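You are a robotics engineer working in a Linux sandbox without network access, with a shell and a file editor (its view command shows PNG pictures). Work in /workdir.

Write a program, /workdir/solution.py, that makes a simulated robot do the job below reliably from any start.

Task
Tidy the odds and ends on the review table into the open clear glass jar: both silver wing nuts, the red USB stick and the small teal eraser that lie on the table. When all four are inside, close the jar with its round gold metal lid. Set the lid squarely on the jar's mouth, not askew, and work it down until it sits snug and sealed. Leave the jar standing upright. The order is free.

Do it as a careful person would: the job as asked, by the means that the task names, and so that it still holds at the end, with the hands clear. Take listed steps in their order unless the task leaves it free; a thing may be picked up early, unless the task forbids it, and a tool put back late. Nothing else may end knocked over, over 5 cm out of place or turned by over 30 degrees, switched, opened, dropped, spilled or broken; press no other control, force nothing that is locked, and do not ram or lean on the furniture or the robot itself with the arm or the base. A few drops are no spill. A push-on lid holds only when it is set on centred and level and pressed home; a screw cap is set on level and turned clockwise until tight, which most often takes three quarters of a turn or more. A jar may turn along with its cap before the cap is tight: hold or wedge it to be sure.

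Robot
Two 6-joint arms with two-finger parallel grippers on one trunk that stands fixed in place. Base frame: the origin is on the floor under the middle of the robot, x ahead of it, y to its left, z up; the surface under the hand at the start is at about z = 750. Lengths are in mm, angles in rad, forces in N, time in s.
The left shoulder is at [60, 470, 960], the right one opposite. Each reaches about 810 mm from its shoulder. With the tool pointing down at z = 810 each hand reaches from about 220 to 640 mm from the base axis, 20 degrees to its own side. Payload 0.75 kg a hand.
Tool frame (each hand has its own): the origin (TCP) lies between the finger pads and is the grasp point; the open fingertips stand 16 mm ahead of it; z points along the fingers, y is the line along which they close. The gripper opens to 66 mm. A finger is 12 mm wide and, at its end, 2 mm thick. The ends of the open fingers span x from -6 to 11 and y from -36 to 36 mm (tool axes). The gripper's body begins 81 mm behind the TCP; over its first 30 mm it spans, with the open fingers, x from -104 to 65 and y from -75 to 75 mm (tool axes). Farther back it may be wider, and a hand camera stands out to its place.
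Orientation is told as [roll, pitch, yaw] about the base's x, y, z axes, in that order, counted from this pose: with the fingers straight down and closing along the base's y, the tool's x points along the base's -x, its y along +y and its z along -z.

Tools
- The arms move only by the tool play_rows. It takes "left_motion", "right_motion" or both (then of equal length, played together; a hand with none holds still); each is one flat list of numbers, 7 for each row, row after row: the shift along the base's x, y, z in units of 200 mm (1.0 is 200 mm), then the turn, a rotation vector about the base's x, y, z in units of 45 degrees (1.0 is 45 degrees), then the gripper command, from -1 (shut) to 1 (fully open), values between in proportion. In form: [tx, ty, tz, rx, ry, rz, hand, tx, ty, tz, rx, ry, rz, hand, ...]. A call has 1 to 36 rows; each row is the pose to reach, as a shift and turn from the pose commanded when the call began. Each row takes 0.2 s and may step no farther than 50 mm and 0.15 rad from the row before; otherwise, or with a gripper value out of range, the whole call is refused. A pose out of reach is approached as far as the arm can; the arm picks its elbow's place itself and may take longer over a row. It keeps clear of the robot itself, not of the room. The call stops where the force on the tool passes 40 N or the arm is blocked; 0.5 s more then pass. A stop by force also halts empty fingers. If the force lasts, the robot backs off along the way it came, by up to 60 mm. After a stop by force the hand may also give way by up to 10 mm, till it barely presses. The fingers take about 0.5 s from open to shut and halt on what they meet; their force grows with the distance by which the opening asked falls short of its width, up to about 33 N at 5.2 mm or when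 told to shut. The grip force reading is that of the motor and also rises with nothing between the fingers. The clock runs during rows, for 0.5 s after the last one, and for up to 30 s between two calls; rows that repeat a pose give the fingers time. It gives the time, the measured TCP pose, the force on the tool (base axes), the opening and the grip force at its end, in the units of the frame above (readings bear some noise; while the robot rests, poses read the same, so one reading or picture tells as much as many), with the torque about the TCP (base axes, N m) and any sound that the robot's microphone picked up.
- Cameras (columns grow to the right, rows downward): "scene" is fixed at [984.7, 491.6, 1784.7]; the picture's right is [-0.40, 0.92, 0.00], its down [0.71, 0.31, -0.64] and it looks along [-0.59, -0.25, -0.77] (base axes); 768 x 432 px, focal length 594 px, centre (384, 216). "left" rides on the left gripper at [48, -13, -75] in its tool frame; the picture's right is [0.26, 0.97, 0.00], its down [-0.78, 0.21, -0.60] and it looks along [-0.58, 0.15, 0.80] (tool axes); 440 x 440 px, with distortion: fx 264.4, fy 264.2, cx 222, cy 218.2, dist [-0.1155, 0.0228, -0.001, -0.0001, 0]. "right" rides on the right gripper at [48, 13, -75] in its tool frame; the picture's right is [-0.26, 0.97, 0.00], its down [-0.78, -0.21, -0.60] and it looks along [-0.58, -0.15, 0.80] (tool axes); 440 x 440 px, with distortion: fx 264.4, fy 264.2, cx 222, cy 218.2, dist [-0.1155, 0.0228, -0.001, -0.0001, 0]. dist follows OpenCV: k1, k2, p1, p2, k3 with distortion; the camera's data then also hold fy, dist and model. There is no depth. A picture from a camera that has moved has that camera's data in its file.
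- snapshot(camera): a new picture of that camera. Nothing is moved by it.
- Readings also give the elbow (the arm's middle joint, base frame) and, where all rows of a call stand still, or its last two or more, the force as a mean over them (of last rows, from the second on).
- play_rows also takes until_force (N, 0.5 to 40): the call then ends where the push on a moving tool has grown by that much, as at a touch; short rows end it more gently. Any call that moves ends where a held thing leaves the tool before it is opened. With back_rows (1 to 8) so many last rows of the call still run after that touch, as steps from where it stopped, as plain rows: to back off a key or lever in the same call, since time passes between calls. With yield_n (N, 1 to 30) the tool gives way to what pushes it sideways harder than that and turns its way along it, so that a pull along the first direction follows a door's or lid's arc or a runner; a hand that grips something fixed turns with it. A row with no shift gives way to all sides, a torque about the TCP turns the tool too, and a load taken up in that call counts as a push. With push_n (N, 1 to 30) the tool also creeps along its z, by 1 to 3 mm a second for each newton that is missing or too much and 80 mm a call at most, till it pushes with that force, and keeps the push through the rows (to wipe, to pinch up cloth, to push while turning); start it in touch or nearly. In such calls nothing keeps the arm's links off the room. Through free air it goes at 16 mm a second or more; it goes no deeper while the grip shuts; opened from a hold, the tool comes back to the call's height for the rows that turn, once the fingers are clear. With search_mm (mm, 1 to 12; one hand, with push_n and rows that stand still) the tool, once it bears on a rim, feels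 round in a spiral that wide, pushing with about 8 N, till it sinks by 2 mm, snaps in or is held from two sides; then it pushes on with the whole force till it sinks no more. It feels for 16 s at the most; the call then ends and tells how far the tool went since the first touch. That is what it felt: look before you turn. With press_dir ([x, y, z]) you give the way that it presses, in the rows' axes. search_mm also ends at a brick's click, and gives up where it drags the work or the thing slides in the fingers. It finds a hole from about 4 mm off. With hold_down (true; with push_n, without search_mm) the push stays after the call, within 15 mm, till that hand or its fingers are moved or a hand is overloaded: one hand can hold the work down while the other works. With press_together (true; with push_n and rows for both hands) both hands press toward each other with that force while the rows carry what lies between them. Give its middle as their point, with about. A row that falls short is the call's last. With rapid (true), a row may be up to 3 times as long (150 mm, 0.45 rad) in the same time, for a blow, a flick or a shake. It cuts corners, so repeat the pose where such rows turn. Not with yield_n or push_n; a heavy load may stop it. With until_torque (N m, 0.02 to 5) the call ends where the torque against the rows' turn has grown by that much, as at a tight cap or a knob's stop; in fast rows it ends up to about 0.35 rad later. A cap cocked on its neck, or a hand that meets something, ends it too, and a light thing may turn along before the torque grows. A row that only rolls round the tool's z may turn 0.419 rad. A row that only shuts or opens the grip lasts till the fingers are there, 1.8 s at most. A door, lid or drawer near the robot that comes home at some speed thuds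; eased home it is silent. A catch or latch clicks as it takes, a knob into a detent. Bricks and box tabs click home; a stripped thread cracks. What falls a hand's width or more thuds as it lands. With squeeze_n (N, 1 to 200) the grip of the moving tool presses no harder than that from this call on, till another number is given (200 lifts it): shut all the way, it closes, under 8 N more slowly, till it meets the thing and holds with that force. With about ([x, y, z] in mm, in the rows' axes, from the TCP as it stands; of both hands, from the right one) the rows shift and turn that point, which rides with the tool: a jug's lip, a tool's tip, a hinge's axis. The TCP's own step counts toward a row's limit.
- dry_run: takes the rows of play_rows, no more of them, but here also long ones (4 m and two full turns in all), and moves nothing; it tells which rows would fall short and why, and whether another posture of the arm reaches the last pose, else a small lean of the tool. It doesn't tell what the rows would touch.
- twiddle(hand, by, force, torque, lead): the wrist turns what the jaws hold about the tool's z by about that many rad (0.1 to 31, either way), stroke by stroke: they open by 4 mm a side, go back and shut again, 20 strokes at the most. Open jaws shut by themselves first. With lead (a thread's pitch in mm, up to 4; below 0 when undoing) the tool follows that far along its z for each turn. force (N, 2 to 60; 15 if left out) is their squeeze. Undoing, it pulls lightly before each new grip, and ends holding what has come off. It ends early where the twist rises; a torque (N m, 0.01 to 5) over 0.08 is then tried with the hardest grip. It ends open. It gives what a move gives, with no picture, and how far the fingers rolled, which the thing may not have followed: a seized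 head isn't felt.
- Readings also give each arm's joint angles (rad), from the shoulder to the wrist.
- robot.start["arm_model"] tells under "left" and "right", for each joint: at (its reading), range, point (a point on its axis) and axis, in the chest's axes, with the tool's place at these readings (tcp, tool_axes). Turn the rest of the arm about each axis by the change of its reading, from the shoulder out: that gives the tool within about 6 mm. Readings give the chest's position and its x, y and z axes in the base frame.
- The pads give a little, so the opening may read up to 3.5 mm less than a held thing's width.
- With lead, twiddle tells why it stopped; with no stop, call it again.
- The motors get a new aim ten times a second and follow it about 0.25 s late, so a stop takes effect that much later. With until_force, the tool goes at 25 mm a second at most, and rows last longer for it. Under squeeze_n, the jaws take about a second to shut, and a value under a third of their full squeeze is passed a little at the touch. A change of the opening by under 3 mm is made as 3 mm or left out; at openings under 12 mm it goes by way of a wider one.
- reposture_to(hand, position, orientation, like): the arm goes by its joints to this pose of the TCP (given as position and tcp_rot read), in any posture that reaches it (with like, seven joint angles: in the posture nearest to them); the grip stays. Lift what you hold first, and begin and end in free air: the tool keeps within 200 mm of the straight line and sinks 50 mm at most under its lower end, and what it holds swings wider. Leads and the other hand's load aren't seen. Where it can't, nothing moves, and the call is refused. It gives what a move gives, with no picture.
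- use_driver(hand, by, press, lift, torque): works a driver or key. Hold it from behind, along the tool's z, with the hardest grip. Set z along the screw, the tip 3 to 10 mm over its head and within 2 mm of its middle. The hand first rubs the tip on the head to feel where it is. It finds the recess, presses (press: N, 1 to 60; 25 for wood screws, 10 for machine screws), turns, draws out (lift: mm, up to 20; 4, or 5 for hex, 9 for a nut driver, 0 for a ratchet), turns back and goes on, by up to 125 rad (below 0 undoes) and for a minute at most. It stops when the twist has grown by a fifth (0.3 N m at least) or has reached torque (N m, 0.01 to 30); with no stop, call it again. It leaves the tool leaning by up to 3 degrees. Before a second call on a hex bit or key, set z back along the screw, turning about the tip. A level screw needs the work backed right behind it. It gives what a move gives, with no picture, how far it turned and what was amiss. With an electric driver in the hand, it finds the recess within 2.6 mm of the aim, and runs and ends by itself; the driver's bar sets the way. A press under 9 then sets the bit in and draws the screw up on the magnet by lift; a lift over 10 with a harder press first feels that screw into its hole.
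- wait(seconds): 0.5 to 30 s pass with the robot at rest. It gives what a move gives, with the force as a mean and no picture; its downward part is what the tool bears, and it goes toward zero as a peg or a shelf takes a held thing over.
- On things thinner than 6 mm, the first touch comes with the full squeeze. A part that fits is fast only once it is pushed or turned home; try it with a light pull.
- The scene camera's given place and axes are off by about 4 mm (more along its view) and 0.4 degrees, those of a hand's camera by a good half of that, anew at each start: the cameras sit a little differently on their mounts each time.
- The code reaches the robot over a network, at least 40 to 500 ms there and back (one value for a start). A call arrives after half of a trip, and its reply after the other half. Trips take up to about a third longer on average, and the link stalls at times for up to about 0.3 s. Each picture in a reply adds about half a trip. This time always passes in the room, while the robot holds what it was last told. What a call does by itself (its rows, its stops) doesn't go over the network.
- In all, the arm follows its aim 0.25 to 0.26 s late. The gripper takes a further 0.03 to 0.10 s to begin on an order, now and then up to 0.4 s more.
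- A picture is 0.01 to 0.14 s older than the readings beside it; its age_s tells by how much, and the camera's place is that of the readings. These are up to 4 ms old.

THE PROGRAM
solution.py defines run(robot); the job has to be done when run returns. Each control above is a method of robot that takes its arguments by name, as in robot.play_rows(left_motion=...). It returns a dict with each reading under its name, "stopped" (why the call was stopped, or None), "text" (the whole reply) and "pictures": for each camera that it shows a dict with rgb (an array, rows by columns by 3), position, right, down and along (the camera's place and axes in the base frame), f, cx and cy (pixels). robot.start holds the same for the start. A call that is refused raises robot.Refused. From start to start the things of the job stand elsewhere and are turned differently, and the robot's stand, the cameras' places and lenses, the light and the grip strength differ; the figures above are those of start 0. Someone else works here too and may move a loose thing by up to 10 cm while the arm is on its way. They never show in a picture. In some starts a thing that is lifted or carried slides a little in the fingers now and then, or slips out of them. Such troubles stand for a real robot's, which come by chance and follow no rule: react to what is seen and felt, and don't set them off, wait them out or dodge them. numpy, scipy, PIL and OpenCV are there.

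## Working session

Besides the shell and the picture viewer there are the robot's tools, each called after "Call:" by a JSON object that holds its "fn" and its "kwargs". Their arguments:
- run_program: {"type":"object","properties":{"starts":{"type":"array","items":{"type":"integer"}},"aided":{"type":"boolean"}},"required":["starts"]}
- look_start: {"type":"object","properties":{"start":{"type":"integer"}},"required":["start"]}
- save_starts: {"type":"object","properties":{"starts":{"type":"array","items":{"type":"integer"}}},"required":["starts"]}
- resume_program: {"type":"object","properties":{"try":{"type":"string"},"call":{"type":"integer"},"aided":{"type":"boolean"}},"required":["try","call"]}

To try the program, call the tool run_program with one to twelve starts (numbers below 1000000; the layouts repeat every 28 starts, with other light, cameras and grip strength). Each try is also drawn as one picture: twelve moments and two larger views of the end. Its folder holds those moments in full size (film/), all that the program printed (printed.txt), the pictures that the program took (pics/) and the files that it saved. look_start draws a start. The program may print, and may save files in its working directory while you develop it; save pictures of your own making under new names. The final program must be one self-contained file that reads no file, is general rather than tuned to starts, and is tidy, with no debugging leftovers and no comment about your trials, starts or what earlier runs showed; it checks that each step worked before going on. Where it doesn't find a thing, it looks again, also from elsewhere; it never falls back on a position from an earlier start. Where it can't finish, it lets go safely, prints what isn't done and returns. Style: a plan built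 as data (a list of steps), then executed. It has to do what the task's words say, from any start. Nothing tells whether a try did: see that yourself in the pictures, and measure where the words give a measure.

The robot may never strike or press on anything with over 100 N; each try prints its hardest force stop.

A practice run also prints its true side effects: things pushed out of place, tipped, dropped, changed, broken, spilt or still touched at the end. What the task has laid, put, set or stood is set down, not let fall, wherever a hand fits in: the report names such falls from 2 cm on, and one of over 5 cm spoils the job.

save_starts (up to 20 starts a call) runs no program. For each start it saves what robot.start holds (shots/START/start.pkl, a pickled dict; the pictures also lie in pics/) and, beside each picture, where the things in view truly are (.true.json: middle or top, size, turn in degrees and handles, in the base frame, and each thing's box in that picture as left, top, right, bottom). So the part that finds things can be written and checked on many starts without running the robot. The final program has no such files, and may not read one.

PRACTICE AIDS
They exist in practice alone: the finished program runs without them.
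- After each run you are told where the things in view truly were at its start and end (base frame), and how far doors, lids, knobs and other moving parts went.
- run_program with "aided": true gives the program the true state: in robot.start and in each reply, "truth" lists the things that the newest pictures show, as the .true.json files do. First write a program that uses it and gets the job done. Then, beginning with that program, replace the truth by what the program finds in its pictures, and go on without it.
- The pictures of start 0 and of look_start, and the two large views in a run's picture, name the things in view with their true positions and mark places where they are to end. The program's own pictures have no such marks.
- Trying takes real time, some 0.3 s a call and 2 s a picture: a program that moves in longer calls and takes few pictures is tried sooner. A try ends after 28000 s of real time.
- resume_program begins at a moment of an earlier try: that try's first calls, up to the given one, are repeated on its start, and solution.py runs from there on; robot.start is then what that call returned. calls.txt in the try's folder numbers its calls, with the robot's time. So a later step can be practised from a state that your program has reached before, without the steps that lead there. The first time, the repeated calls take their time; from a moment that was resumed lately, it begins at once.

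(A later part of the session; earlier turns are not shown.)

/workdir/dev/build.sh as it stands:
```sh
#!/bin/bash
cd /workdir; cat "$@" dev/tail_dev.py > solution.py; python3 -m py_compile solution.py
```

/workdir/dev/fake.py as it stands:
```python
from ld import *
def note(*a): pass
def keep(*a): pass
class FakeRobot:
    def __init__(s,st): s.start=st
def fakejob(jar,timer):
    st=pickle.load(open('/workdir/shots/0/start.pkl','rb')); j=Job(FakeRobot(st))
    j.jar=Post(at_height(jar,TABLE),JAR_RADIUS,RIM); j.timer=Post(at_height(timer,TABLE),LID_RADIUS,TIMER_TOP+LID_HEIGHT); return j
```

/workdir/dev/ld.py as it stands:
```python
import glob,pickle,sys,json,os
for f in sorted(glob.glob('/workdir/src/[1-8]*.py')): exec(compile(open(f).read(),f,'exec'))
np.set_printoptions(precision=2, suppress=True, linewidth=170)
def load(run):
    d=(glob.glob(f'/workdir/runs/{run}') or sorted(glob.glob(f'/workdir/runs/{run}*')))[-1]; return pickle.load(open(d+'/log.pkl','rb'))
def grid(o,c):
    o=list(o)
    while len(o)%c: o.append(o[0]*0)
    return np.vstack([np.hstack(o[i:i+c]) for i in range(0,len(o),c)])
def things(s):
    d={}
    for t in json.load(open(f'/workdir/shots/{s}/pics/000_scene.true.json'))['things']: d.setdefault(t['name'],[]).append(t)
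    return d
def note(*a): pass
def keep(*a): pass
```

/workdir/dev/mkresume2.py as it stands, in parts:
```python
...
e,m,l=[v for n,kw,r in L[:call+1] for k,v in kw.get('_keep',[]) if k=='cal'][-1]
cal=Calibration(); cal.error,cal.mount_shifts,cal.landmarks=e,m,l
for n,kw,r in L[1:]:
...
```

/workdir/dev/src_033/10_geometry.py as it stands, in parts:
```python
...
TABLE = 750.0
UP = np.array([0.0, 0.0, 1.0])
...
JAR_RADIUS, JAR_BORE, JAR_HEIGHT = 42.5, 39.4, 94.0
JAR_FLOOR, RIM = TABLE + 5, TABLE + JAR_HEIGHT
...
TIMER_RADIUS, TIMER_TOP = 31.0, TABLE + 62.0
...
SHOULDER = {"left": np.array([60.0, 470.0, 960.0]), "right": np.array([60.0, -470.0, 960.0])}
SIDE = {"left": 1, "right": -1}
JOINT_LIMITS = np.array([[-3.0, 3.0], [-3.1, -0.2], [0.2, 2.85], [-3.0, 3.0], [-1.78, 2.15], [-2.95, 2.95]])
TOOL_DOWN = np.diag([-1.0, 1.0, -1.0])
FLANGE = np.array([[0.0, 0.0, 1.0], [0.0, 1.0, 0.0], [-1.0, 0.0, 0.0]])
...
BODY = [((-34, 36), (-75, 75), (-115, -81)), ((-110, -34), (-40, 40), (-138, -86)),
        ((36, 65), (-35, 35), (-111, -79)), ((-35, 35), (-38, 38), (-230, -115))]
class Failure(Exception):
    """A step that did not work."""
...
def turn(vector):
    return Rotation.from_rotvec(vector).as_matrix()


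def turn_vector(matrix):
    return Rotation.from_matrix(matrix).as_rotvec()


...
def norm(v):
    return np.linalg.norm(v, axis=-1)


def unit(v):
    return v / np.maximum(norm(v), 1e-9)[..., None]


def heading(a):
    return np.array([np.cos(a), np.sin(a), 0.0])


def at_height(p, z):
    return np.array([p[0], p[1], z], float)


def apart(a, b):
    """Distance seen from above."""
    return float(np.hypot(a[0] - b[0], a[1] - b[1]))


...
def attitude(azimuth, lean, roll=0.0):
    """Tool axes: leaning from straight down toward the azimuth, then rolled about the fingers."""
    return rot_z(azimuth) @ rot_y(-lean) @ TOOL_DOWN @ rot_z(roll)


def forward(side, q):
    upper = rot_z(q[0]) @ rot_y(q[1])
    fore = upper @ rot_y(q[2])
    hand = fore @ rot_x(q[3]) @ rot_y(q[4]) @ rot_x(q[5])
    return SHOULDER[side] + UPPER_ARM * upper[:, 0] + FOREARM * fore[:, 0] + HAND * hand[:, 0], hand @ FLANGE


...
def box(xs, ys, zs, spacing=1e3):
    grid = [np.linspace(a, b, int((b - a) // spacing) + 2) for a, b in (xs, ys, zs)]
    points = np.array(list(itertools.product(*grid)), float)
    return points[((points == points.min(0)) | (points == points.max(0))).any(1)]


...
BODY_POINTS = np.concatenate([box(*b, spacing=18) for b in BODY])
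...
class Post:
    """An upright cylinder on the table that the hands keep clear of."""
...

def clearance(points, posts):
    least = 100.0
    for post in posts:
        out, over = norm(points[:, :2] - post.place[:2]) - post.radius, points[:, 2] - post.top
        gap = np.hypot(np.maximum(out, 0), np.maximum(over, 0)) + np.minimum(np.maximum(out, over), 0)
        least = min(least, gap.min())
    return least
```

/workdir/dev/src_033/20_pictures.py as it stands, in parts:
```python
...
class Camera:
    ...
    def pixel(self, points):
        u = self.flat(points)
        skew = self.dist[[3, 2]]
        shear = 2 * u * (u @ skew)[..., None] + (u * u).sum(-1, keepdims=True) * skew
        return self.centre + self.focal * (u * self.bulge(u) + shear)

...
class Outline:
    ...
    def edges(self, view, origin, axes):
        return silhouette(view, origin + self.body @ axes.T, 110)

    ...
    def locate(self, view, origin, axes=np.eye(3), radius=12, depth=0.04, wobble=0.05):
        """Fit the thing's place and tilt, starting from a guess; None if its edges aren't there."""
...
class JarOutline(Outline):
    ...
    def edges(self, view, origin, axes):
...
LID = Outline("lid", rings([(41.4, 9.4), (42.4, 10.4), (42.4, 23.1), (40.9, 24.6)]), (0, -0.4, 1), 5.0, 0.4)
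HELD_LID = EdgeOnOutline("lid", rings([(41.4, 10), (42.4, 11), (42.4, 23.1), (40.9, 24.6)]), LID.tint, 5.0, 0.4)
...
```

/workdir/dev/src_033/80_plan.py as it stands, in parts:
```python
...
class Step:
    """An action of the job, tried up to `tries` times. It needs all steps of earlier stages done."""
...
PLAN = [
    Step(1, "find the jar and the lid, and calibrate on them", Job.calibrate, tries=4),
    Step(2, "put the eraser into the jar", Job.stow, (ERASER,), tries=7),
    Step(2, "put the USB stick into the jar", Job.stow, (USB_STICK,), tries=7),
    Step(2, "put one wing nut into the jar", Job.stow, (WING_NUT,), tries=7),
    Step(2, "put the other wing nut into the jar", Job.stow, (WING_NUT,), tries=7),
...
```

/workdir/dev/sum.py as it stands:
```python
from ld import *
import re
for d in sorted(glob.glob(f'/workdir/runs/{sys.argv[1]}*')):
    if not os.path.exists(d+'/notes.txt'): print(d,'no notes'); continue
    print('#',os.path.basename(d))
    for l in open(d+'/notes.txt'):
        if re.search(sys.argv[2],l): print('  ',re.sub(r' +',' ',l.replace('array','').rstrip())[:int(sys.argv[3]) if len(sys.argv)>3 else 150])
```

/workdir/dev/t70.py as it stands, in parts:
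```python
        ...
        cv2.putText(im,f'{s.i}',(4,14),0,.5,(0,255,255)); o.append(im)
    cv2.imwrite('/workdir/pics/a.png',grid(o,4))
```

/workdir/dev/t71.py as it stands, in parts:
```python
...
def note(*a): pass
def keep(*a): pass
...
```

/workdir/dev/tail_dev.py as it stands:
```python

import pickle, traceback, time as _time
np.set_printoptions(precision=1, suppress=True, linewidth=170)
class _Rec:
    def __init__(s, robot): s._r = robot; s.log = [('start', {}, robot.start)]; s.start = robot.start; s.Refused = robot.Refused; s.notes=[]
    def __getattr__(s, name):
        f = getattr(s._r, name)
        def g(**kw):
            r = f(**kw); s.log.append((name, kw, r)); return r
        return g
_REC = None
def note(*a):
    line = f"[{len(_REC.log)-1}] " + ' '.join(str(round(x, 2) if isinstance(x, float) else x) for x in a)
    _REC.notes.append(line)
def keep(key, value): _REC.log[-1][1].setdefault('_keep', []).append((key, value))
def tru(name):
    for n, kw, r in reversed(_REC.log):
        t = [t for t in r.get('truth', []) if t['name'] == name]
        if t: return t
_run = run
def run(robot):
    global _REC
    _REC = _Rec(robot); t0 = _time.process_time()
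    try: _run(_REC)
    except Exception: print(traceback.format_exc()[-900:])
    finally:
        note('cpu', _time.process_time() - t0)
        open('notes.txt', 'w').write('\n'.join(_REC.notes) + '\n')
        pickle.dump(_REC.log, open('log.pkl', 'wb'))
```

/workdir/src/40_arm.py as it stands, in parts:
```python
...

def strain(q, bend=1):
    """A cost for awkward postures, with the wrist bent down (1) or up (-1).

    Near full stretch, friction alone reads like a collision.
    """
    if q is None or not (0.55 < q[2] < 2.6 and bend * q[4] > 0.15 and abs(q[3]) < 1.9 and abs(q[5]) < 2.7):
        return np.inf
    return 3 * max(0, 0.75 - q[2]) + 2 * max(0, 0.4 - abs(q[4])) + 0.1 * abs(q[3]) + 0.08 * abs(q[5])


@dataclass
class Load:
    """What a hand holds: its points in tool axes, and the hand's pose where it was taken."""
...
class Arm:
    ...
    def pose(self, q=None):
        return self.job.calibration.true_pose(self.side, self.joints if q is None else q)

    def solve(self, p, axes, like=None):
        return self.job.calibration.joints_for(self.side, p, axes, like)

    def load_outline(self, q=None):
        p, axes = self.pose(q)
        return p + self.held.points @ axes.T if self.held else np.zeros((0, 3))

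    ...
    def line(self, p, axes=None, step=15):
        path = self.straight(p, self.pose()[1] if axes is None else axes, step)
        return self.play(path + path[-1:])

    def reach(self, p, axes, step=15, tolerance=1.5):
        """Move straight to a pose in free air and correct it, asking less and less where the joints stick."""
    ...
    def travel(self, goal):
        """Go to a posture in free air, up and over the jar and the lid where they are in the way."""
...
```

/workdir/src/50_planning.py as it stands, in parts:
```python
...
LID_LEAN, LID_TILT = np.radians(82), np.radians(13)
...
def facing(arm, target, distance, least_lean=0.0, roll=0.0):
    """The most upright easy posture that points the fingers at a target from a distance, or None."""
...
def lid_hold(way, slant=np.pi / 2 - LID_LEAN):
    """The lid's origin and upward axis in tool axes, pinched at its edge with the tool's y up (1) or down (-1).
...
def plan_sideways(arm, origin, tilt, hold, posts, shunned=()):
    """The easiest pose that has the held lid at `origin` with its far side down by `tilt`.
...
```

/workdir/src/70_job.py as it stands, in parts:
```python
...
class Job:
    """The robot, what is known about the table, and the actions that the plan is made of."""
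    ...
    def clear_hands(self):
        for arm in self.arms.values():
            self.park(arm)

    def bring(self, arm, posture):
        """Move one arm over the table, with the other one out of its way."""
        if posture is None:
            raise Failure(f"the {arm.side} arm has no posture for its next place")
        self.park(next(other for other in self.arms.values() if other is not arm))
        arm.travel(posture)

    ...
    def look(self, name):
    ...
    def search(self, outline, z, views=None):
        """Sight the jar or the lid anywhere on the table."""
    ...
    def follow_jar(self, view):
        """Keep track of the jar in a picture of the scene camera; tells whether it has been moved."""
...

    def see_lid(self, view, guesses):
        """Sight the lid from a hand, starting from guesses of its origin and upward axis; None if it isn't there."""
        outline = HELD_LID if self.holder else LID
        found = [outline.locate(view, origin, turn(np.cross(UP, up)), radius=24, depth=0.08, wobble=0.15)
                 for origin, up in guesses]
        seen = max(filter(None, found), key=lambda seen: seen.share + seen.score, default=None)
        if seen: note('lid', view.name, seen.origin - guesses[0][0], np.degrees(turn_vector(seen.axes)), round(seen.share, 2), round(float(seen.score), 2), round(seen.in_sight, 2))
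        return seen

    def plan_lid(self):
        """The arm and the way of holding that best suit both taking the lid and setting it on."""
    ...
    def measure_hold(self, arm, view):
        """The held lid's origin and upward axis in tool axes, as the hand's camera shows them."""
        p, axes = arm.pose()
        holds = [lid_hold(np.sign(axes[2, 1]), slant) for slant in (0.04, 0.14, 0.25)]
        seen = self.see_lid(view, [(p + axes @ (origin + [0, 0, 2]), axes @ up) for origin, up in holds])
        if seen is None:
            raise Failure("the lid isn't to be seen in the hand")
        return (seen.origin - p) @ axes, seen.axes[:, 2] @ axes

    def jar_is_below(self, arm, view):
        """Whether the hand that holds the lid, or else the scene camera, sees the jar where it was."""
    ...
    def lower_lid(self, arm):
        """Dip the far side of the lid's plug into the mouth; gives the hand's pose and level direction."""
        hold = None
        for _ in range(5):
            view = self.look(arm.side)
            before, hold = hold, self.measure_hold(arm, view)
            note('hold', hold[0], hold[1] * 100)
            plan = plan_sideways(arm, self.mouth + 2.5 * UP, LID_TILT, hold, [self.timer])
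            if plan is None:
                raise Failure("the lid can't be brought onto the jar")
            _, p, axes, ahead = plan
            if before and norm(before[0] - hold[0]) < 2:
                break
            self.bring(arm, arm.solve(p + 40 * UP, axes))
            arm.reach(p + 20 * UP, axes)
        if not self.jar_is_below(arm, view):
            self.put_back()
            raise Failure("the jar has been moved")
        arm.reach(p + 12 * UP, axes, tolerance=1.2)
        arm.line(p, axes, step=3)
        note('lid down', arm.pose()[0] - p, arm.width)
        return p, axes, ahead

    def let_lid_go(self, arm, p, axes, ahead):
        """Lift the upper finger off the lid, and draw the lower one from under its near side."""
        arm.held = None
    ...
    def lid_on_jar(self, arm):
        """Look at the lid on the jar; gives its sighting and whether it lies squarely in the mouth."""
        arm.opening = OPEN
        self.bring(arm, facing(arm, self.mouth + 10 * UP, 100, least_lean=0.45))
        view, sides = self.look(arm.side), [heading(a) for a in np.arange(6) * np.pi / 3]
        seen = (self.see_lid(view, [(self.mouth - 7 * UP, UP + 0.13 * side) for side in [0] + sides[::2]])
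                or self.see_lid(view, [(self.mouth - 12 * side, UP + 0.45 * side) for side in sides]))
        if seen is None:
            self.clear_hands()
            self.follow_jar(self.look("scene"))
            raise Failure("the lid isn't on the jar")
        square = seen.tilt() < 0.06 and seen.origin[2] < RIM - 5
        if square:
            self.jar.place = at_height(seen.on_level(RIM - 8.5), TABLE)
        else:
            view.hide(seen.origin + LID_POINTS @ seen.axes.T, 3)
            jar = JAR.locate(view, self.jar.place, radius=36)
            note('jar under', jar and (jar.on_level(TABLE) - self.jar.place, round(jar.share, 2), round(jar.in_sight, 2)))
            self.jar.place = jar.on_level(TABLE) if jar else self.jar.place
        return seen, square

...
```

```bash
cd /workdir; python3 - <<'E'
import re
def sub(p,a,b,n=1):
    s=open(p).read(); assert s.count(a)>=1,(p,a); open(p,'w').write(s.replace(a,b))
g='/workdir/src/10_geometry.py'
s=open(g).read()
sub(g,s[s.index("def clearance(points, posts):"):],'''def edge_gap(out, over):
    """The least distance from a block, for points that lie `out` beside its edge and `over` above it."""
    return (np.hypot(np.maximum(out, 0), np.maximum(over, 0)) + np.minimum(np.maximum(out, over), 0)).min()


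def clearance(points, posts):
    return min((edge_gap(norm(points[:, :2] - post.place[:2]) - post.radius, points[:, 2] - post.top)
                for post in posts), default=100.0)


''')
sub(g,'''SIDE = {"left": 1, "right": -1}
''','''SIDE = {"left": 1, "right": -1}
PLATFORM_FRONT, PLATFORM_TOP = 178.0, 834.0
''')
a='/workdir/src/40_arm.py'; s=open(a).read()
sub(a,s[s.index("def strain(q, bend=1):"):s.index("@dataclass\nclass Load")],"")
sub(a,'''    def load_outline(self, q=None):''','''    def strain(self, q, bend=1):
        """A cost for awkward postures, with the wrist bent down (1) or up (-1).

        Near full stretch, friction alone reads like a collision. The hand has to clear the
        robot's platform both where it truly is and where the robot reckons it to be.
        """
        if q is None or not (0.55 < q[2] < 2.6 and bend * q[4] > 0.15 and abs(q[3]) < 1.9 and abs(q[5]) < 2.7):
            return np.inf
        body = np.concatenate([p + BODY_POINTS @ axes.T for p, axes in (self.pose(q), forward(self.side, q))])
        gap = edge_gap(body[:, 0] - PLATFORM_FRONT, body[:, 2] - PLATFORM_TOP)
        if gap < 5:
            return np.inf
        return (3 * max(0, 0.75 - q[2]) + 2 * max(0, 0.4 - abs(q[4])) + 0.1 * abs(q[3]) + 0.08 * abs(q[5])
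                + max(0, 15 - gap) / 20)

    def load_outline(self, q=None):''')
for p in ('/workdir/src/50_planning.py','/workdir/src/70_job.py'):
    s=open(p).read(); open(p,'w').write(re.sub(r'(?<![.\w])strain\(','arm.strain(',s))
E
grep -n "strain(" src/*.py | cut -c1-170; grep -n "clearance(" src/*.py | cut -c1-170
cd dev; cat > t73.py <<'E'
from fake import *
import time
for timer in ((420,-170),(470,-120),(470,-215),(420,-120),(420,-215)):
    print('timer',timer)
    for x in (250,270,290,320,360,420,500):
        row=''
        for y in range(-300,201,50):
            if apart((x,y),timer)<90: row+='      .  '; continue
            j=fakejob((x,y),timer)
            try:
                arm,p,axes,ahead=j.plan_lid()
                put=plan_sideways(arm,j.mouth,LID_TILT,lid_hold(np.sign(axes[2,1]),0.04),[Post(j.timer.place,TIMER_RADIUS,TIMER_TOP)])
                row+=f'{arm.side[0]}{"+" if axes[2,1]>0 else "-"}{np.degrees(np.arctan2(ahead[1],ahead[0])):3.0f}/{np.degrees(np.arctan2(put[3][1],put[3][0])):3.0f}'
            except Failure: row+='   FAIL  '
        print(x,row)
E
time python3 t73.py; python3 - <<'E'
import json,glob,numpy as np
T=[json.load(open(f))['things'] for f in glob.glob('/workdir/shots/*/pics/000_scene.true.json')]
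print(T[0][0])
for n in ('glass storage jar','lid','eraser','usb stick','wing nut'):
    P=np.array([next(v for k,v in t.items() if 'middle' in k) for x in T for t in x if t['name']==n]); print(n,len(P),P.min(0),P.max(0))
    if n=='lid': print(np.unique(P[:,:2].round(-1),axis=0).tolist())
E
```

```text
src/40_arm.py:40:    def strain(self, q, bend=1):
src/50_planning.py:30:        cost += max(arm.strain(arm.solve(p - d * axes[:, 2], axes)) for d in (0, HOVER))
src/50_planning.py:56:                cost = max(arm.strain(arm.solve(at_height(p, h), axes)) for h in (z, RIM + 12 - bottom))
src/50_planning.py:69:        if arm.strain(q) < np.inf and arm.job.room(arm.outline(q)) > 12:
src/50_planning.py:70:            options.append((arm.strain(q) + 0.5 * lean, q))
src/50_planning.py:96:        cost = max(arm.strain(arm.solve(place, axes), bend=-1) for place in places)
src/70_job.py:327:                    + arm.strain(arm.solve(*pose)) + max(apart(spot, shoulder) for shoulder in SHOULDER.values()) / 30)
src/10_geometry.py:176:def clearance(points, posts):
src/50_planning.py:33:            gap = min(clearance(points - d * axes[:, 2], posts) for d in (0, HOVER / 2, HOVER))
src/50_planning.py:97:        gap = min(clearance(place + hand @ axes.T, posts) for place in places)
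src/70_job.py:39:        return min(clearance(points, self.posts), points[:, 2].min() - TABLE - 15)
src/70_job.py:326:            cost = (4 * top.sample(top.maps["pale"], spot + patch).max() - clearance(spot[None], self.posts) / 30
timer (420, -170)
250 l--61/-83l--61/-89l--61/-88l--61/-87l--68/-86l--75/-84r+ 54/ 89r+ 54/ 84r+ 54/ 86r+ 54/ 87r+ 54/ 88
270 l+-61/-89l--61/-88l--61/-80l--61/-78r+ 54/ 81r+ 54/ 77r+ 54/ 80r+ 54/ 82r+ 54/ 84r+ 54/ 78r+ 54/ 80
290 l+-61/-80l--61/-72l--61/-78l--68/-77r+ 54/ 72r+ 54/ 75r+ 54/ 78r+ 54/ 73r+ 54/ 75r+ 54/ 77r+ 54/ 78
320    FAIL  l--61/-63l--61/-69l--68/-67r+ 54/ 69r+ 54/ 65r+ 54/ 68r+ 54/ 63r+ 54/ 65r+ 54/ 67r+ 54/ 69
360    FAIL  l--61/-53      .        .  r+ 54/ 51r+ 54/ 54r+ 54/ 57r+ 54/ 60r+ 54/ 62l--61/-54l--61/-63
420    FAIL        .        .        .        .  r+ 54/ 42r+ 54/ 53r+ 54/ 55r+ 54/ 58l--61/-42l--61/-37
500 r+ 54/ 21r+ 54/ 27      .        .  l--61/-52l--54/-50l--54/-47l--54/-44l--61/-40l--61/-36l--61/-32
timer (470, -120)
250 l--55/-83l--55/-89l--55/-88l--55/-87l--55/-86l--55/-84r+ 40/ 89r+ 40/ 84r+ 40/ 86r+ 40/ 87r+ 40/ 88
270 l+-55/-89l--55/-88l--55/-80l--55/-78l--55/-84r+ 40/ 77r+ 40/ 80r+ 40/ 82r+ 40/ 84r+ 40/ 78r+ 40/ 80
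290 l+-55/-80l--55/-72l--55/-78l--55/-77l--55/-75r+ 40/ 75r+ 40/ 78r+ 40/ 73r+ 40/ 75r+ 40/ 77r+ 40/ 78
320    FAIL  l--55/-63l--55/-69l--55/-67l--62/-65r+ 40/ 65r+ 40/ 68r+ 40/ 63r+ 40/ 65r+ 40/ 67r+ 40/ 69
360    FAIL  l--55/-53l--55/-52l--55/-64r+ 47/ 51r+ 40/ 54r+ 40/ 57r+ 40/ 60r+ 40/ 62r+ 40/ 64r+ 40/ 52
420    FAIL  l--55/-56l--55/-48      .        .        .  r+ 40/ 53r+ 40/ 55r+ 40/ 58r+ 40/ 60l--55/-37
500 r- 40/ 21r+ 40/ 27      .        .        .        .  l--41/-47r+ 40/ 43r+ 40/ 52l--55/-36l--55/-32
timer (470, -215)
250    FAIL     FAIL     FAIL  r+ 39/ 87r+ 39/ 84r+ 39/ 87r+ 39/ 89r+ 39/ 84r+ 39/ 86r+ 39/ 87r+ 39/ 88
270    FAIL     FAIL  r+ 39/ 80r+ 39/ 78r+ 39/ 81r+ 39/ 77r+ 39/ 80r+ 39/ 82r+ 39/ 84r+ 39/ 78r+ 39/ 80
290    FAIL     FAIL  r+ 46/ 78r+ 39/ 75r+ 39/ 72r+ 39/ 75r+ 39/ 78r+ 39/ 73r+ 39/ 75r+ 39/ 77r+ 39/ 78
320    FAIL  r+ 67/ 68r+ 53/ 74r+ 39/ 65r+ 39/ 69r+ 39/ 65r+ 39/ 68r+ 39/ 63r+ 39/ 65r+ 39/ 67r+ 39/ 69
360    FAIL  r+ 74/ 64r+ 53/ 63r+ 39/ 54r+ 39/ 51r+ 39/ 54r+ 39/ 57r+ 39/ 60r+ 39/ 62r+ 39/ 64r+ 39/ 52
420    FAIL        .        .        .  r+ 39/ 46r+ 39/ 49r+ 39/ 53r+ 39/ 55r+ 39/ 58r+ 39/ 60r+ 39/ 48
500 r+ 39/ 21      .        .        .  r+ 39/ 33r+ 39/ 44r+ 39/ 47r+ 39/ 50r+ 39/ 52r+ 39/ 41r+ 39/ 50
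timer (420, -120)
250 l--59/-83l--59/-89l--59/-88l--59/-87l--59/-86r+ 51/ 87r+ 51/ 89r+ 51/ 84r+ 51/ 86r+ 51/ 87r+ 51/ 88
270 l+-59/-89l--59/-88l--59/-80l--59/-78l--66/-84r+ 51/ 77r+ 51/ 80r+ 51/ 82r+ 51/ 84r+ 51/ 78r+ 51/ 80
290 l+-59/-80l--59/-72l--59/-78l--59/-77l--66/-75r+ 51/ 75r+ 51/ 78r+ 51/ 73r+ 51/ 75r+ 51/ 77r+ 51/ 78
320    FAIL  l--59/-63l--59/-69l--59/-67l--73/-65r+ 51/ 65r+ 51/ 68r+ 51/ 63r+ 51/ 65r+ 51/ 67r+ 51/ 69
360    FAIL  l--59/-53l--59/-52      .        .  r+ 51/ 54r+ 51/ 57r+ 51/ 60r+ 51/ 62r+ 51/ 64r+ 51/ 52
420 r- 51/ 46l--59/-56      .        .        .        .  r+ 51/ 46r+ 51/ 55r+ 51/ 58r+ 51/ 60l--59/-37
500 r+ 51/ 21r+ 51/ 27r+ 51/ 32      .        .  l--59/-50l--59/-47l--52/-44l--59/-40l--59/-36l--59/-32
timer (420, -215)
250 l--62/-83l--62/-89l--62/-88l--69/-87l--76/-86r+ 56/ 87l--76/-89r+ 56/ 84r+ 56/ 86l--62/-87r+ 56/ 88
270 l+-62/-89l--62/-88l--62/-80l--76/-78r+ 56/ 81r+ 56/ 77r+ 56/ 80r+ 56/ 82r+ 56/ 84l--62/-78r+ 56/ 80
290 l+-62/-80l--62/-72l--62/-78r+ 56/ 75r+ 56/ 72r+ 56/ 75r+ 56/ 78r+ 56/ 73r+ 56/ 75l--62/-75l--62/-78
320    FAIL  l--62/-63l--69/-69r+ 56/ 65r+ 56/ 69r+ 56/ 65r+ 56/ 68r+ 56/ 63r+ 56/ 65l--62/-65r+ 56/ 69
360    FAIL        .        .        .  r+ 56/ 51r+ 56/ 54r+ 56/ 57r+ 56/ 60l--55/-51l--62/-54l--62/-63
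420       .        .        .        .  r+ 56/ 46r+ 56/ 49r+ 56/ 53l+-62/-49l--55/-46l--62/-42l--62/-37
500 r+ 56/ 21      .        .  l--62/-41l--55/-52l+-62/-50l--55/-47l--62/-44l--62/-40l--62/-36l--62/-32
{'name': 'wing nut', 'centre': [451.0, 167.0, 760.0], 'size': [38.0, 12.0, 19.0], 'yaw': -40.0, 'tilt': 0, 'foot_top_z': [750.0, 769.0], 'box': [322, 339, 346, 350]}
real	0m38.203s
user	0m38.220s
sys	0m0.132s
Traceback (most recent call last):
  File "<stdin>", line 5, in <module>
StopIteration
```

```bash
cd /workdir; cat > dev/x12.py <<'E'

def probe(self):
    arm = self.arms["right"]
    self.jar = Post(np.array([400, 0, 750.]), 200, RIM); self.timer = Post(np.array([400, -170, 750.]), 100, RIM)
    self.clear_hands()
    for way in (1, -1):
        arm.travel(arm.solve(np.array([480, -300, 1000.]), attitude(0.5, LID_LEAN, way * np.pi / 2)))
        first = forward("right", arm.joints + arm.lead)
        for az in (20, 40, 60, 80):
            for lean, z in ((82, 826), (69, 868)):
                axes = attitude(np.radians(az), np.radians(lean), way * np.pi / 2)
                x0 = 178 + 260 * np.cos(np.radians(az)) + 90
                P = [np.array([x0, -120., 960.])] + [np.array([x0 - 5 * k, -120., z]) for k in range(35)]
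                rows = [np.r_[(p - first[0]) / 200, turn_vector(axes @ first[1].T) / (np.pi / 4), 0] for p in P]
                r = self.robot.dry_run(right_motion=np.ravel(rows).tolist())
                keep('probe', (way, az, lean, P, axes))
                note(way, az, lean, r['text'][:230])
PLAN[:] = [Step(1, 'probe', probe, tries=1)]
E
dev/build.sh src/[1-8]*.py dev/x12.py; python3 - <<'E'
import json,glob,numpy as np
T=[json.load(open(f))['things'] for f in glob.glob('/workdir/shots/*/pics/000_scene.true.json')]
for n in ('glass storage jar','lid','eraser','usb stick','wing nut'):
    P=np.array([t['centre'] for x in T for t in x if t['name']==n]); print(n,len(P),P.min(0),P.max(0))
    if n=='lid': print(np.unique(P[:,:2].round(-1),axis=0).tolist())
E
```

```text
glass storage jar 40 [ 293. -105.  797.] [487.  87. 797.]
lid 40 [ 420. -220.  825.] [ 520. -120.  825.]
[[420.0, -170.0], [470.0, -220.0], [470.0, -170.0], [470.0, -120.0], [520.0, -220.0], [520.0, -170.0], [520.0, -120.0]]
eraser 40 [ 297. -451.  756.] [ 596. -130.  756.]
usb stick 40 [310. 171. 754.] [590. 398. 754.]
wing nut 80 [277.  -1. 760.] [597. 323. 760.]
```

Call:
{"fn": "run_program", "kwargs": {"starts": [0], "aided": true}}

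```text
start 0: the program ran to its end; ended at 30 s after 23 calls; force stops 0; side effects: none; picture: runs/037_start0/film.png
truly, at the start (base frame, mm): wing nut middle [597.0, 141.0, 760.0], turned -36.0 degrees; glass storage jar middle [457.0, 31.0, 797.0], turned 167.0 degrees; wing nut middle [350.0, 55.0, 760.0], turned 138.0 degrees; usb stick middle [414.0, 349.0, 754.0], turned 152.0 degrees; eraser middle [495.0, -413.0, 756.0], turned -5.0 degrees; lid middle [520.0, -170.0, 825.0], turned -90.0 degrees; dial middle [520.0, -170.0, 798.0], turned to 0.0 degrees (shut 0.0, open 355.0); kitchen timer middle [520.0, -170.0, 767.0], turned -90.0 degrees
truly, at the end (base frame, mm): wing nut middle [597.0, 141.0, 760.0], turned -36.0 degrees; glass storage jar middle [457.0, 31.0, 797.0], turned 167.0 degrees; wing nut middle [350.0, 55.0, 760.0], turned 138.0 degrees; usb stick middle [414.0, 349.0, 754.0], turned 152.0 degrees; eraser middle [495.0, -413.0, 756.0], turned -5.0 degrees; lid middle [520.0, -170.0, 825.0], turned -90.0 degrees; dial middle [520.0, -170.0, 798.0], turned to 0.0 degrees (shut 0.0, open 355.0); kitchen timer middle [520.0, -170.0, 767.0], turned -90.0 degrees
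truly, parts that move: dial turns from 0 (shut) to 355 (open) degrees: 0 at the start, 0 to 0 on the way, 0 at the end; ink pad lid turns from 0 (shut) to 150 (open) degrees: -0 at the start, -0 to -0 on the way, -0 at the end
The jar is filled and sealed.
```

```bash
cd /workdir/dev; python3 - <<'E'
from ld import *
import re
L=load('037')
for n,kw,r in L:
    for k,v in kw.get('_keep',[]):
        if k=='probe':
            way,az,lean,P,axes=v; t=r['text']
            m=re.search(r'[Rr]ows? (\d+)',t)
            if not m: print(way,az,lean,t[:100]); continue
            p=P[int(m.group(1))-1]
            gaps=[]
            for b in BODY:
                B=box(*b,spacing=6); Q=p+B@axes.T; gaps.append(edge_gap(Q[:,0]-178,Q[:,2]-834))
            ax=np.array([[0,0,z] for z in np.arange(-230,-114,5.)]); Q=p+ax@axes.T; g=[edge_gap(q[:1]-178,q[2:]-834) for q in Q]
            print(way,az,lean,np.round(gaps),'axis',round(min(g)),ax[np.argmin(g),2],'at-200',round(g[6]),re.sub(r'\s+',' ',t)[:150])
E
```

```text
1 20 82 every row is in reach
1 20 69 every row is in reach
1 40 82 every row is in reach
1 40 69 every row is in reach
1 60 82 [-23.  28. -30. -27.] axis 11 -135.0 at-200 20 right hand would fall short: row 32, 33, 34, 35, 36 (row 32: the arm would meet the robot's body; short by 7.0 mm and 0.0 rad; no clear posture reache
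1 60 69 [-7. 47. 30. 40.] axis 75 -115.0 at-200 106 right hand would fall short: row 34, 35, 36 (row 34: the arm would meet the robot's body; short by 4.0 mm and 0.0 rad; no clear posture reaches the la
1 80 82 [-17.  49. -32. -23.] axis 19 -165.0 at-200 21 right hand would fall short: row 21, 22, 23, 24, 25, 26, 27, 28, 29, 30, 31, 32, 33, 34, 35, 36 (row 21: the arm would meet the robot's body; short by
1 80 69 [-7. 50. 30. 40.] axis 75 -115.0 at-200 106 right hand would fall short: row 24, 25, 26, 27, 28, 29, 30, 31, 32, 33, 34, 35, 36 (row 24: the arm would meet the robot's body; short by 7.0 mm and 
-1 20 82 every row is in reach
-1 20 69 every row is in reach
-1 40 82 [ 42. -20.  94. -18.] axis 21 -205.0 at-200 21 right hand would fall short: row 28, 29, 30, 31, 32, 33, 34, 35, 36 (row 28: the arm would meet the robot's body; short by 5.0 mm and 0.0 rad; no clea
-1 40 69 every row is in reach
-1 60 82 [ 58. -16. 124.   3.] axis 43 -230.0 at-200 55 right hand would fall short: row 16, 17, 18, 19, 20, 21, 22, 23, 24, 25, 26, 27, 28, 29, 30, 31, 32, 33, 34, 35, 36 (row 16: the arm would meet the ro
-1 60 69 [-7. 27. 53. 40.] axis 75 -115.0 at-200 106 right hand would fall short: row 34, 35, 36 (row 34: the arm would meet the robot's body; short by 6.0 mm and 0.0 rad; no clear posture reaches the la
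-1 80 82 [ 70.  -8. 141.  50.] axis 89 -230.0 at-200 93 right hand would fall short: row 4, 5, 6, 7, 8, 9, 10, 11, 12, 13, 14, 15, 16, 17, 18, 19, 20, 21, 22, 23, 24, 25, 26, 27, 28, 29, 30, 31, 32, 33, 34,
-1 80 69 [-7. 27. 59. 40.] axis 76 -115.0 at-200 106 right hand would fall short: row 23, 24, 25, 26, 27, 28, 29, 30, 31, 32, 33, 34, 35, 36 (row 23: the arm would meet the robot's body; short by 3.0 mm 
```

```bash
cd /workdir/dev; python3 sum.py 0 'lid in' 200 | grep -c left;  python3 sum.py 0 'lid in' 200 | grep -c right; cat > t74.py <<'E'
from fake import *
import re,time
def jobat(L,i):
    j=Job(FakeRobot(L[0][2])); c=j.calibration
    for n,kw,r in L[:i+1]:
        for k,v in kw.get('_keep',[]):
            if k=='cal': c.error,c.mount_shifts,lm=v
    j.jar=Post(at_height(lm[0],TABLE),JAR_RADIUS,RIM); j.timer=Post(at_height(lm[1],TABLE),TIMER_RADIUS,TIMER_TOP)
    r=L[i][2]; j.reading=r if 'time' in r else L[i-1][2]; j.call=lambda *a,**k:r
    return j
if __name__=='__main__':
  for d in sorted(d for p in sys.argv[1:] for d in glob.glob(f'/workdir/runs/{p}*')):
    if not os.path.exists(d+'/log.pkl'): continue
    L=pickle.load(open(d+'/log.pkl','rb')); out=[]
    for i,old in re.findall(r'\[(\d+)\] hold \[([^\]]*)\]',open(d+'/notes.txt').read()):
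        i=int(i)
        try: j=jobat(L,i)
        except Exception: continue
        side=L[i][1]['camera']; arm=j.arms[side]; arm.held=Load('lid',np.zeros((1,3)),None); S=[]
        see=j.see_lid
        def see2(*a,**k): S.append(see(*a,**k)); return S[-1]
        j.see_lid=see2; t=time.process_time()
        h=j.measure_hold(arm,j.look(side)); out.append(f"{float(old.split()[2]):.1f}>{h[0][2]:.1f}({S[-1].share:.2f})")
    if out: print(os.path.basename(d),side[0],' '.join(out),round(time.process_time()-t,1))
E
cd ..; python3 - <<'E'
def sub(p,a,b,n=1):
    s=open(p).read(); assert s.count(a)>=1,(p,a); open(p,'w').write(s.replace(a,b))
j='/workdir/src/70_job.py'
sub(j,'''    def see_lid(self, view, guesses):''','''    def see_lid(self, view, guesses, depth=0.08):''')
sub(j,"radius=24, depth=0.08, wobble=0.15)","radius=24, depth=depth, wobble=0.15)")
sub(j,'''        seen = self.see_lid(view, [(p + axes @ (origin + [0, 0, 2]), axes @ up) for origin, up in holds])
''','''        guesses = [(p + axes @ (origin + [0, 0, out]), axes @ up) for origin, up in holds for out in (-5, 0, 5, 10)]
        seen = self.see_lid(view, guesses, depth=0)
''')
E
cd dev; python3 t74.py 023 024 025 028 034 036
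```

```text
2
20
023_start16 r 46.5>46.5(0.92) 51.5>51.6(0.78) 51.0>52.1(0.71) 0.5
023_start17 r 46.4>46.4(0.96) 46.5>45.7(0.93) 0.5
023_start35 r 45.1>45.1(0.87) 45.4>45.4(0.87) 0.4
023_start36 r 45.0>45.0(0.93) 45.5>45.5(0.93) 0.5
023_start38 r 46.7>46.7(0.93) 46.3>46.3(0.94) 0.4
025_start100 r 50.7>50.7(0.90) 51.6>51.7(0.73) 51.0>51.0(0.70) 51.0>51.0(0.73) 0.5
025_start102 r 44.6>45.2(0.94) 45.9>46.0(0.76) 0.4
025_start103 r 45.5>45.5(0.80) 46.0>46.0(0.74) 0.4
025_start104 r 46.1>46.7(0.94) 46.9>46.8(0.87) 47.5>46.4(0.88) 0.4
025_start105 r 47.2>47.2(0.92) 48.9>48.4(0.90) 48.3>48.3(0.94) 0.4
028_start106 r 44.7>44.7(0.95) 44.4>44.4(0.87) 0.4
028_start107 r 45.5>45.5(0.80) 45.6>45.6(0.73) 0.4
028_start108 r 45.6>45.6(0.96) 45.3>45.3(0.87) 0.5
028_start109 r 46.3>46.3(0.92) 46.3>46.0(0.80) 0.5
028_start110 r 45.8>45.8(0.95) 46.1>46.1(0.89) 0.5
028_start111 r 47.4>47.4(0.88) 49.2>47.6(0.77) 47.2>47.2(0.93) 47.8>47.1(0.94) 0.5
028_start112 r 44.4>45.0(0.87) 52.3>45.3(0.86) 52.2>45.5(0.84) 0.5
028_start113 r 46.2>46.1(0.96) 46.3>46.3(0.96) 0.5
028_start114 r 45.2>45.3(0.95) 48.0>48.0(0.93) 51.9>51.9(0.90) 51.6>51.6(0.94) 0.5
028_start115 r 45.1>45.1(0.96) 45.5>45.4(0.87) 0.5
028_start116 r 45.8>46.3(0.94) 46.2>46.1(0.89) 46.5>45.9(0.93) 0.5
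028_start117 r 46.3>46.3(0.89) 47.7>47.0(0.94) 0.5
034_start207 r 45.5>45.5(0.93) 46.2>46.3(0.85) 0.4
036_start207 r 45.3>45.3(0.88) 57.0>45.3(0.89) 45.4>45.4(0.89) 58.0>45.2(0.87) 57.4>45.4(0.93) 0.5
```

```bash
cd /workdir/dev; cat > t75.py <<'E'
from t74 import *
o=[]
for a in sys.argv[1:]:
    run,ks=a.split(':'); d=glob.glob(f'/workdir/runs/{run}')[0]; L=pickle.load(open(d+'/log.pkl','rb'))
    I=[int(i) for i in re.findall(r'\[(\d+)\] hold ',open(d+'/notes.txt').read())]
    for k in ks:
        i=I[int(k)]; j=jobat(L,i); side=L[i][1]['camera']; arm=j.arms[side]; arm.held=Load('lid',np.zeros((1,3)),None); S=[]
        see=j.see_lid
        def see2(*a,**k): S.append(see(*a,**k)); return S[-1]
        j.see_lid=see2; v=j.look(side); h=j.measure_hold(arm,v); s=S[-1]
        px=v.pixel(HELD_LID.edges(v,s.origin,s.axes)[0]); m=np.array([225,140.]); z=2.0
        im=cv2.warpAffine(v.rgb[...,::-1],np.array([[z,0,110-z*m[0]],[0,z,230-z*m[1]]]),(220,460),flags=cv2.INTER_CUBIC)
        im=(255*(im/255.)**0.7).astype(np.uint8)
        for x,y in ((px-m)*z+(110,230))[::2]: cv2.circle(im,(int(round(x)),int(round(y))),1,(255,0,0),-1)
        cv2.putText(im,f'{run[9:]} {i} z{h[0][2]:.1f} {s.share:.2f}',(4,14),0,.5,(0,255,0)); o.append(im)
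cv2.imwrite('/workdir/pics/a.png',grid(o,6))
E
python3 t75.py 023_start16:012 025_start100:01 028_start114:012 028_start112:01 028_start107:01; python3 sum.py 028 'draw' 60 | awk '/^#/{n=$2} /draw/{c[n]++} END{for(k in c) print k,c[k]}'
```

```text
028_start107 4
028_start112 4
028_start115 8
```

View /workdir/pics/a.png

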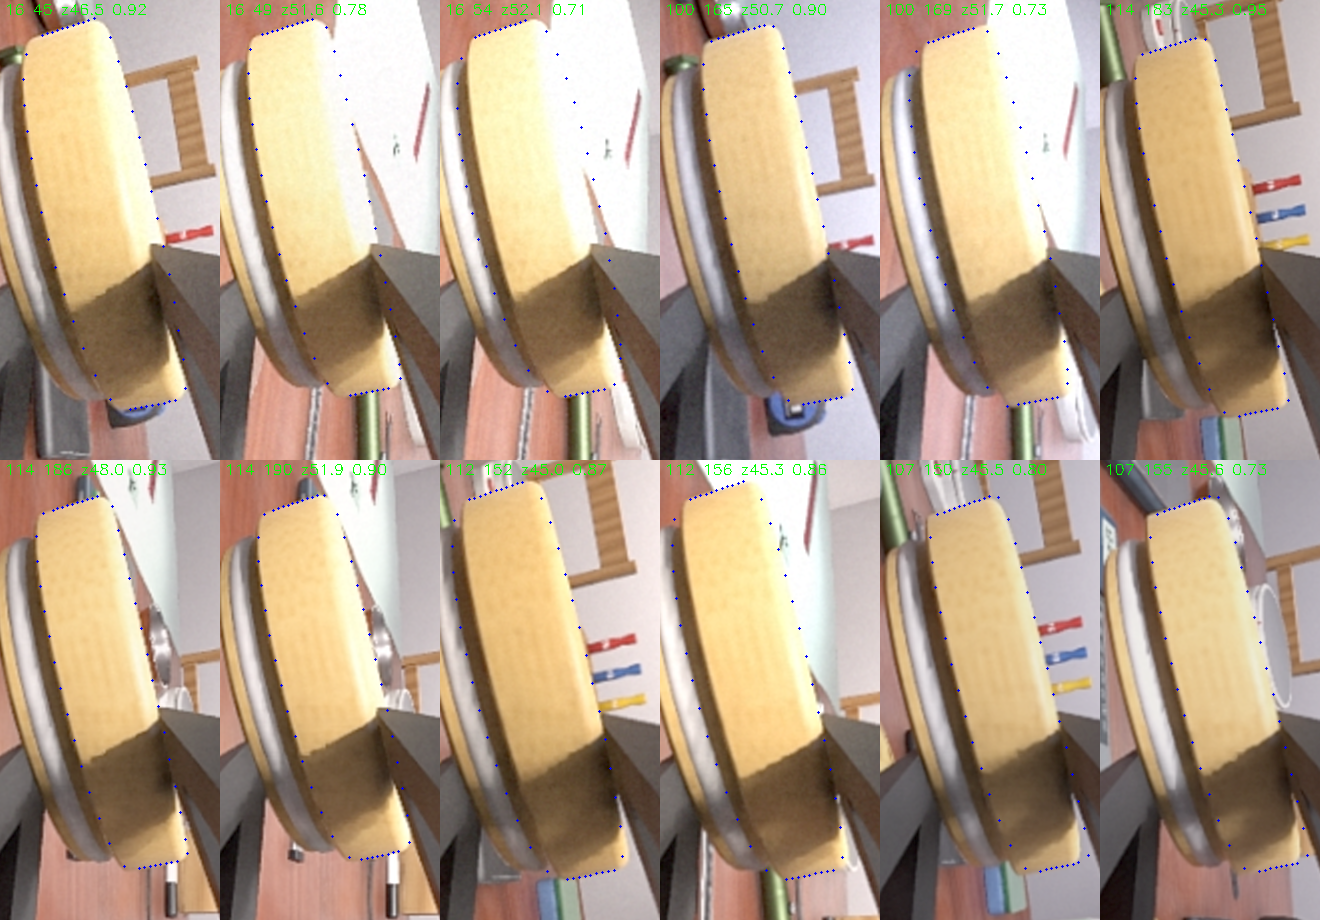

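```bash
cd /workdir/dev; cat > t76.py <<'E'
from t74 import *
L=load('036')
for i in (76,80,84):
    j=jobat(L,i); v=j.look('right'); mouth=j.mouth
    print('eye',unit(v.place-mouth))
    for tilt,out,up in ((.45,12,0),(.6,12,0),(.7,14,0),(.75,16,2)):
      for O in (LID,HELD_LID):
        R=[]
        for a in np.arange(6)*np.pi/3:
            s=heading(a); n=np.cos(tilt)*UP+np.sin(tilt)*s
            f=O.locate(v,mouth-out*s+up*UP,turn(tilt*np.cross(UP,s)),radius=24,depth=.08,wobble=.15)
            if f: R.append((round(f.share+float(f.score),2),round(np.degrees(a)),f.origin-mouth,np.degrees(turn_vector(f.axes)),round(f.share,2)))
        print(i,tilt,O is LID,max(R,key=lambda r:r[0]) if R else None)
E
python3 t76.py; cat x10.py
```

```text
eye [-0.4  -0.5   0.77]
76 0.45 True None
76 0.45 False None
76 0.6 True None
76 0.6 False None
76 0.7 True None
76 0.7 False None
76 0.75 True None
76 0.75 False None
eye [-0.39 -0.52  0.76]
80 0.45 True None
80 0.45 False None
80 0.6 True None
80 0.6 False None
80 0.7 True None
80 0.7 False None
80 0.75 True None
80 0.75 False None
eye [-0.41 -0.51  0.75]
84 0.45 True None
84 0.45 False None
84 0.6 True None
84 0.6 False None
84 0.7 True None
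84 0.7 False None
84 0.75 True None
84 0.75 False None

# lid faults by start: wrong timer place; drop over the jar; drop over the table
_plan = list(PLAN)
def shift(self):
    self.timer.place = self.timer.place + [0, -70, 0]
_below = Job.jar_is_below
def drop_below(self, arm, view):
    Job.jar_is_below = _below
    arm.grip(45, 4); arm.grip(0, 5)
_hold = Job.measure_hold
def drop_away(self, arm, view):
    Job.measure_hold = _hold
    p, axes = arm.pose()
    arm.line(p + [-20, -110, -40], axes)
    arm.grip(60, 4); arm.line(p + [-60, -140, -40], axes); arm.grip(0, 5)
def choose(self):
    x = self.timer.place
    k = int(self.reading['right_position'][2] * 10) % 3
    k = MODE.get((round(x[0] / 50), round(x[1] / 50)), k)
    note('mode', k)
    if k == 0: shift(self)
    if k == 1: Job.jar_is_below = drop_below
    if k == 2: Job.measure_hold = drop_away
MODE = {(9, -2): 0, (10, -3): 1, (9, -3): 2}
PLAN[:] = [_plan[0], Step(1, 'fault', choose)] + _plan[6:]
```

```bash
cd /workdir/dev; sed -i 's/for tilt,out,up in .*/for tilt,out,up in ((.7,14,2),(.8,16,3),(.9,17,4),(1.0,18,5)):/; s/np.arange(6)\*np.pi\/3/np.arange(24)*np.pi\/12/; s/for i in (76,80,84)/for i in (76,)/' t76.py; python3 t76.py
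```

```text
eye [-0.4  -0.5   0.77]
76 0.7 True (np.float64(1.29), 30, array([-12.37,  -5.21,  -2.46]), array([-24.93,  35.12,  -1.47]), np.float64(0.81))
76 0.7 False (np.float64(1.39), 45, array([-13.42,  -9.96,   3.54]), array([-25.93,  37.04,   2.87]), np.float64(1.0))
76 0.8 True (np.float64(1.29), 30, array([-12.44,  -5.42,  -2.25]), array([-25.06,  35.08,  -1.76]), np.float64(0.8))
76 0.8 False (np.float64(1.41), 30, array([-13.93, -10.07,   2.2 ]), array([-25.74,  34.67,  -2.09]), np.float64(0.89))
76 0.9 True None
76 0.9 False (np.float64(1.1), 30, array([-14.43, -10.68,   3.23]), array([-28.61,  37.09,  -3.01]), np.float64(0.61))
76 1.0 True None
76 1.0 False (np.float64(1.09), 45, array([-16.71, -13.46,   3.57]), array([-33.72,  44.23,   4.06]), np.float64(0.67))
```

```bash
cd /workdir; python3 - <<'E'
def sub(p,a,b,n=1):
    s=open(p).read(); assert s.count(a)>=1,(p,a); open(p,'w').write(s.replace(a,b))
j='/workdir/src/70_job.py'; s=open(j).read()
sub(j,s[s.index("        self.bring(arm, facing(arm, self.mouth + 10 * UP, 100, least_lean=0.45))"):s.index('''        square = seen.tilt() < 0.06''')],
'''        self.bring(arm, facing(arm, self.mouth + 10 * UP, 100, least_lean=0.45, roll=next(self.rolls)))
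        view = self.look(arm.side)
        for tilt, off_centre, rise, count in (0.13, 0, -7, 4), (0.45, 12, 0, 8), (0.75, 15, 2, 18):
            sides = [heading(a) for a in np.linspace(0, 2 * np.pi, count, endpoint=False)]
            guesses = [(self.mouth + rise * UP - off_centre * side, UP + tilt * side) for side in sides]
            seen = self.see_lid(view, guesses if off_centre else [(self.mouth + rise * UP, UP)] + guesses)
            if seen:
                break
        else:
            self.clear_hands()
            self.follow_jar(self.look("scene"))
            raise Failure("the lid isn't on the jar")
''')
sub(j,'''            arm.reach(p + 20 * UP, axes)
        if not self.jar_is_below(arm, view):''','''            arm.reach(p + 20 * UP, axes)
        else:
            raise Failure("the lid keeps sliding in the fingers")
        if not self.jar_is_below(arm, view):''')
sub(j,'''        note('lid down', arm.pose()[0] - p, arm.width)
''','''        note('lid down', arm.pose()[0] - p, arm.width)
        if norm(arm.pose()[0] - p) > 8:
            arm.line(p + 20 * UP, axes)
            raise Failure("the lid doesn't come down onto the mouth")
''')
E
cd dev; sed -i 's/cal.landmarks=e,m,l/cal.landmarks=e,m,l/' mkresume2.py; python3 mkresume2.py 036 72 7 "self.jar.top = RIM + LID_HEIGHT; self.timer.radius, self.timer.top = TIMER_RADIUS, TIMER_TOP"; cd ..; dev/build.sh src/[1-8]*.py dev/xr.py; head -3 runs/036_start207/calls.txt; sed -n '228,238p' runs/036_start207/calls.txt; wc -l runs/036_start207/calls.txt
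```

```text
1 3.1 s play_rows
2 6.9 s play_rows
3 7.2 s snapshot
228 526.5 s play_rows
229 527.7 s play_rows
230 528.9 s play_rows
231 531.0 s play_rows
232 534.0 s play_rows
233 536.0 s play_rows
234 537.4 s play_rows
235 540.1 s reposture_to
236 541.5 s play_rows
237 541.9 s snapshot
238 546.2 s play_rows
255 runs/036_start207/calls.txt
```

Call:
{"fn": "resume_program", "kwargs": {"try": "036_start207", "call": 233}}

```text
start 207: the program ran to its end; ended at 586 s after 24 calls; force stops 0; side effects: none; picture: runs/038_start207/film.png
truly, at the start (base frame, mm): wing nut middle [277.0, 185.0, 760.0], turned -130.0 degrees; glass storage jar middle [293.0, -24.0, 797.0], turned -157.0 degrees; wing nut middle [383.0, 133.0, 760.0], turned -169.0 degrees; usb stick middle [443.0, 304.0, 754.0], turned 120.0 degrees; eraser middle [297.0, -268.0, 756.0], turned -7.0 degrees; lid middle [420.0, -170.0, 825.0], turned -90.0 degrees; dial middle [420.0, -170.0, 798.0], turned to 0.0 degrees (shut 0.0, open 355.0); kitchen timer middle [420.0, -170.0, 767.0], turned -90.0 degrees; tare button middle [594.0, 204.0, 768.0], slid to -0.0 (shut 0.0, open 2.0); scale power button middle [594.0, 296.0, 768.0], slid to -0.0 (shut 0.0, open 2.0); padlock middle [590.0, -150.0, 757.0], turned -70.0 degrees; calliper slider middle [583.0, 106.0, 757.0], slid to 12.0 (shut 0.0, open 145.0); digital calliper middle [574.0, 49.0, 754.0], turned -90.0 degrees; digital scale middle [650.0, 250.0, 760.0], turned -90.0 degrees; index card middle [575.0, -280.0, 751.0], turned -87.0 degrees
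truly, at the end (base frame, mm): wing nut middle [277.0, -111.0, 764.0], turned -112.0 degrees; glass storage jar middle [296.0, -113.0, 797.0], turned -156.0 degrees; wing nut middle [297.0, -121.0, 785.0], turned 112.0 degrees; usb stick middle [300.0, -117.0, 771.0], turned 116.0 degrees; eraser middle [300.0, -117.0, 761.0], turned 32.0 degrees; rubber stamp middle [580.0, -430.0, 785.0], turned -90.0 degrees; dial middle [420.0, -170.0, 798.0], turned to 0.0 degrees (shut 0.0, open 355.0); lid middle [296.0, -113.0, 847.0], turned -83.0 degrees; kitchen timer middle [420.0, -170.0, 767.0], turned -90.0 degrees; index card middle [575.0, -280.0, 751.0], turned -87.0 degrees; small carton lid middle [651.0, 549.0, 779.0], turned to -0.0 degrees (shut 0.0, open 150.0)
truly, parts that move: dial turns from 0 (shut) to 355 (open) degrees: 0 at the start, 0 to 0 on the way, 0 at the end; tare button slides from 0 (shut) to 2 (open) mm: -0 at the start, -0 to -0 on the way, -0 at the end; scale power button slides from 0 (shut) to 2 (open) mm: -0 at the start, -0 to -0 on the way, -0 at the end; calliper slider slides from 0 (shut) to 145 (open) mm: 12 at the start, 12 to 12 on the way, 12 at the end; small carton lid turns from 0 (shut) to 150 (open) degrees: -0 at the start, -0 to -0 on the way, -0 at the end
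The jar is filled and sealed.
```

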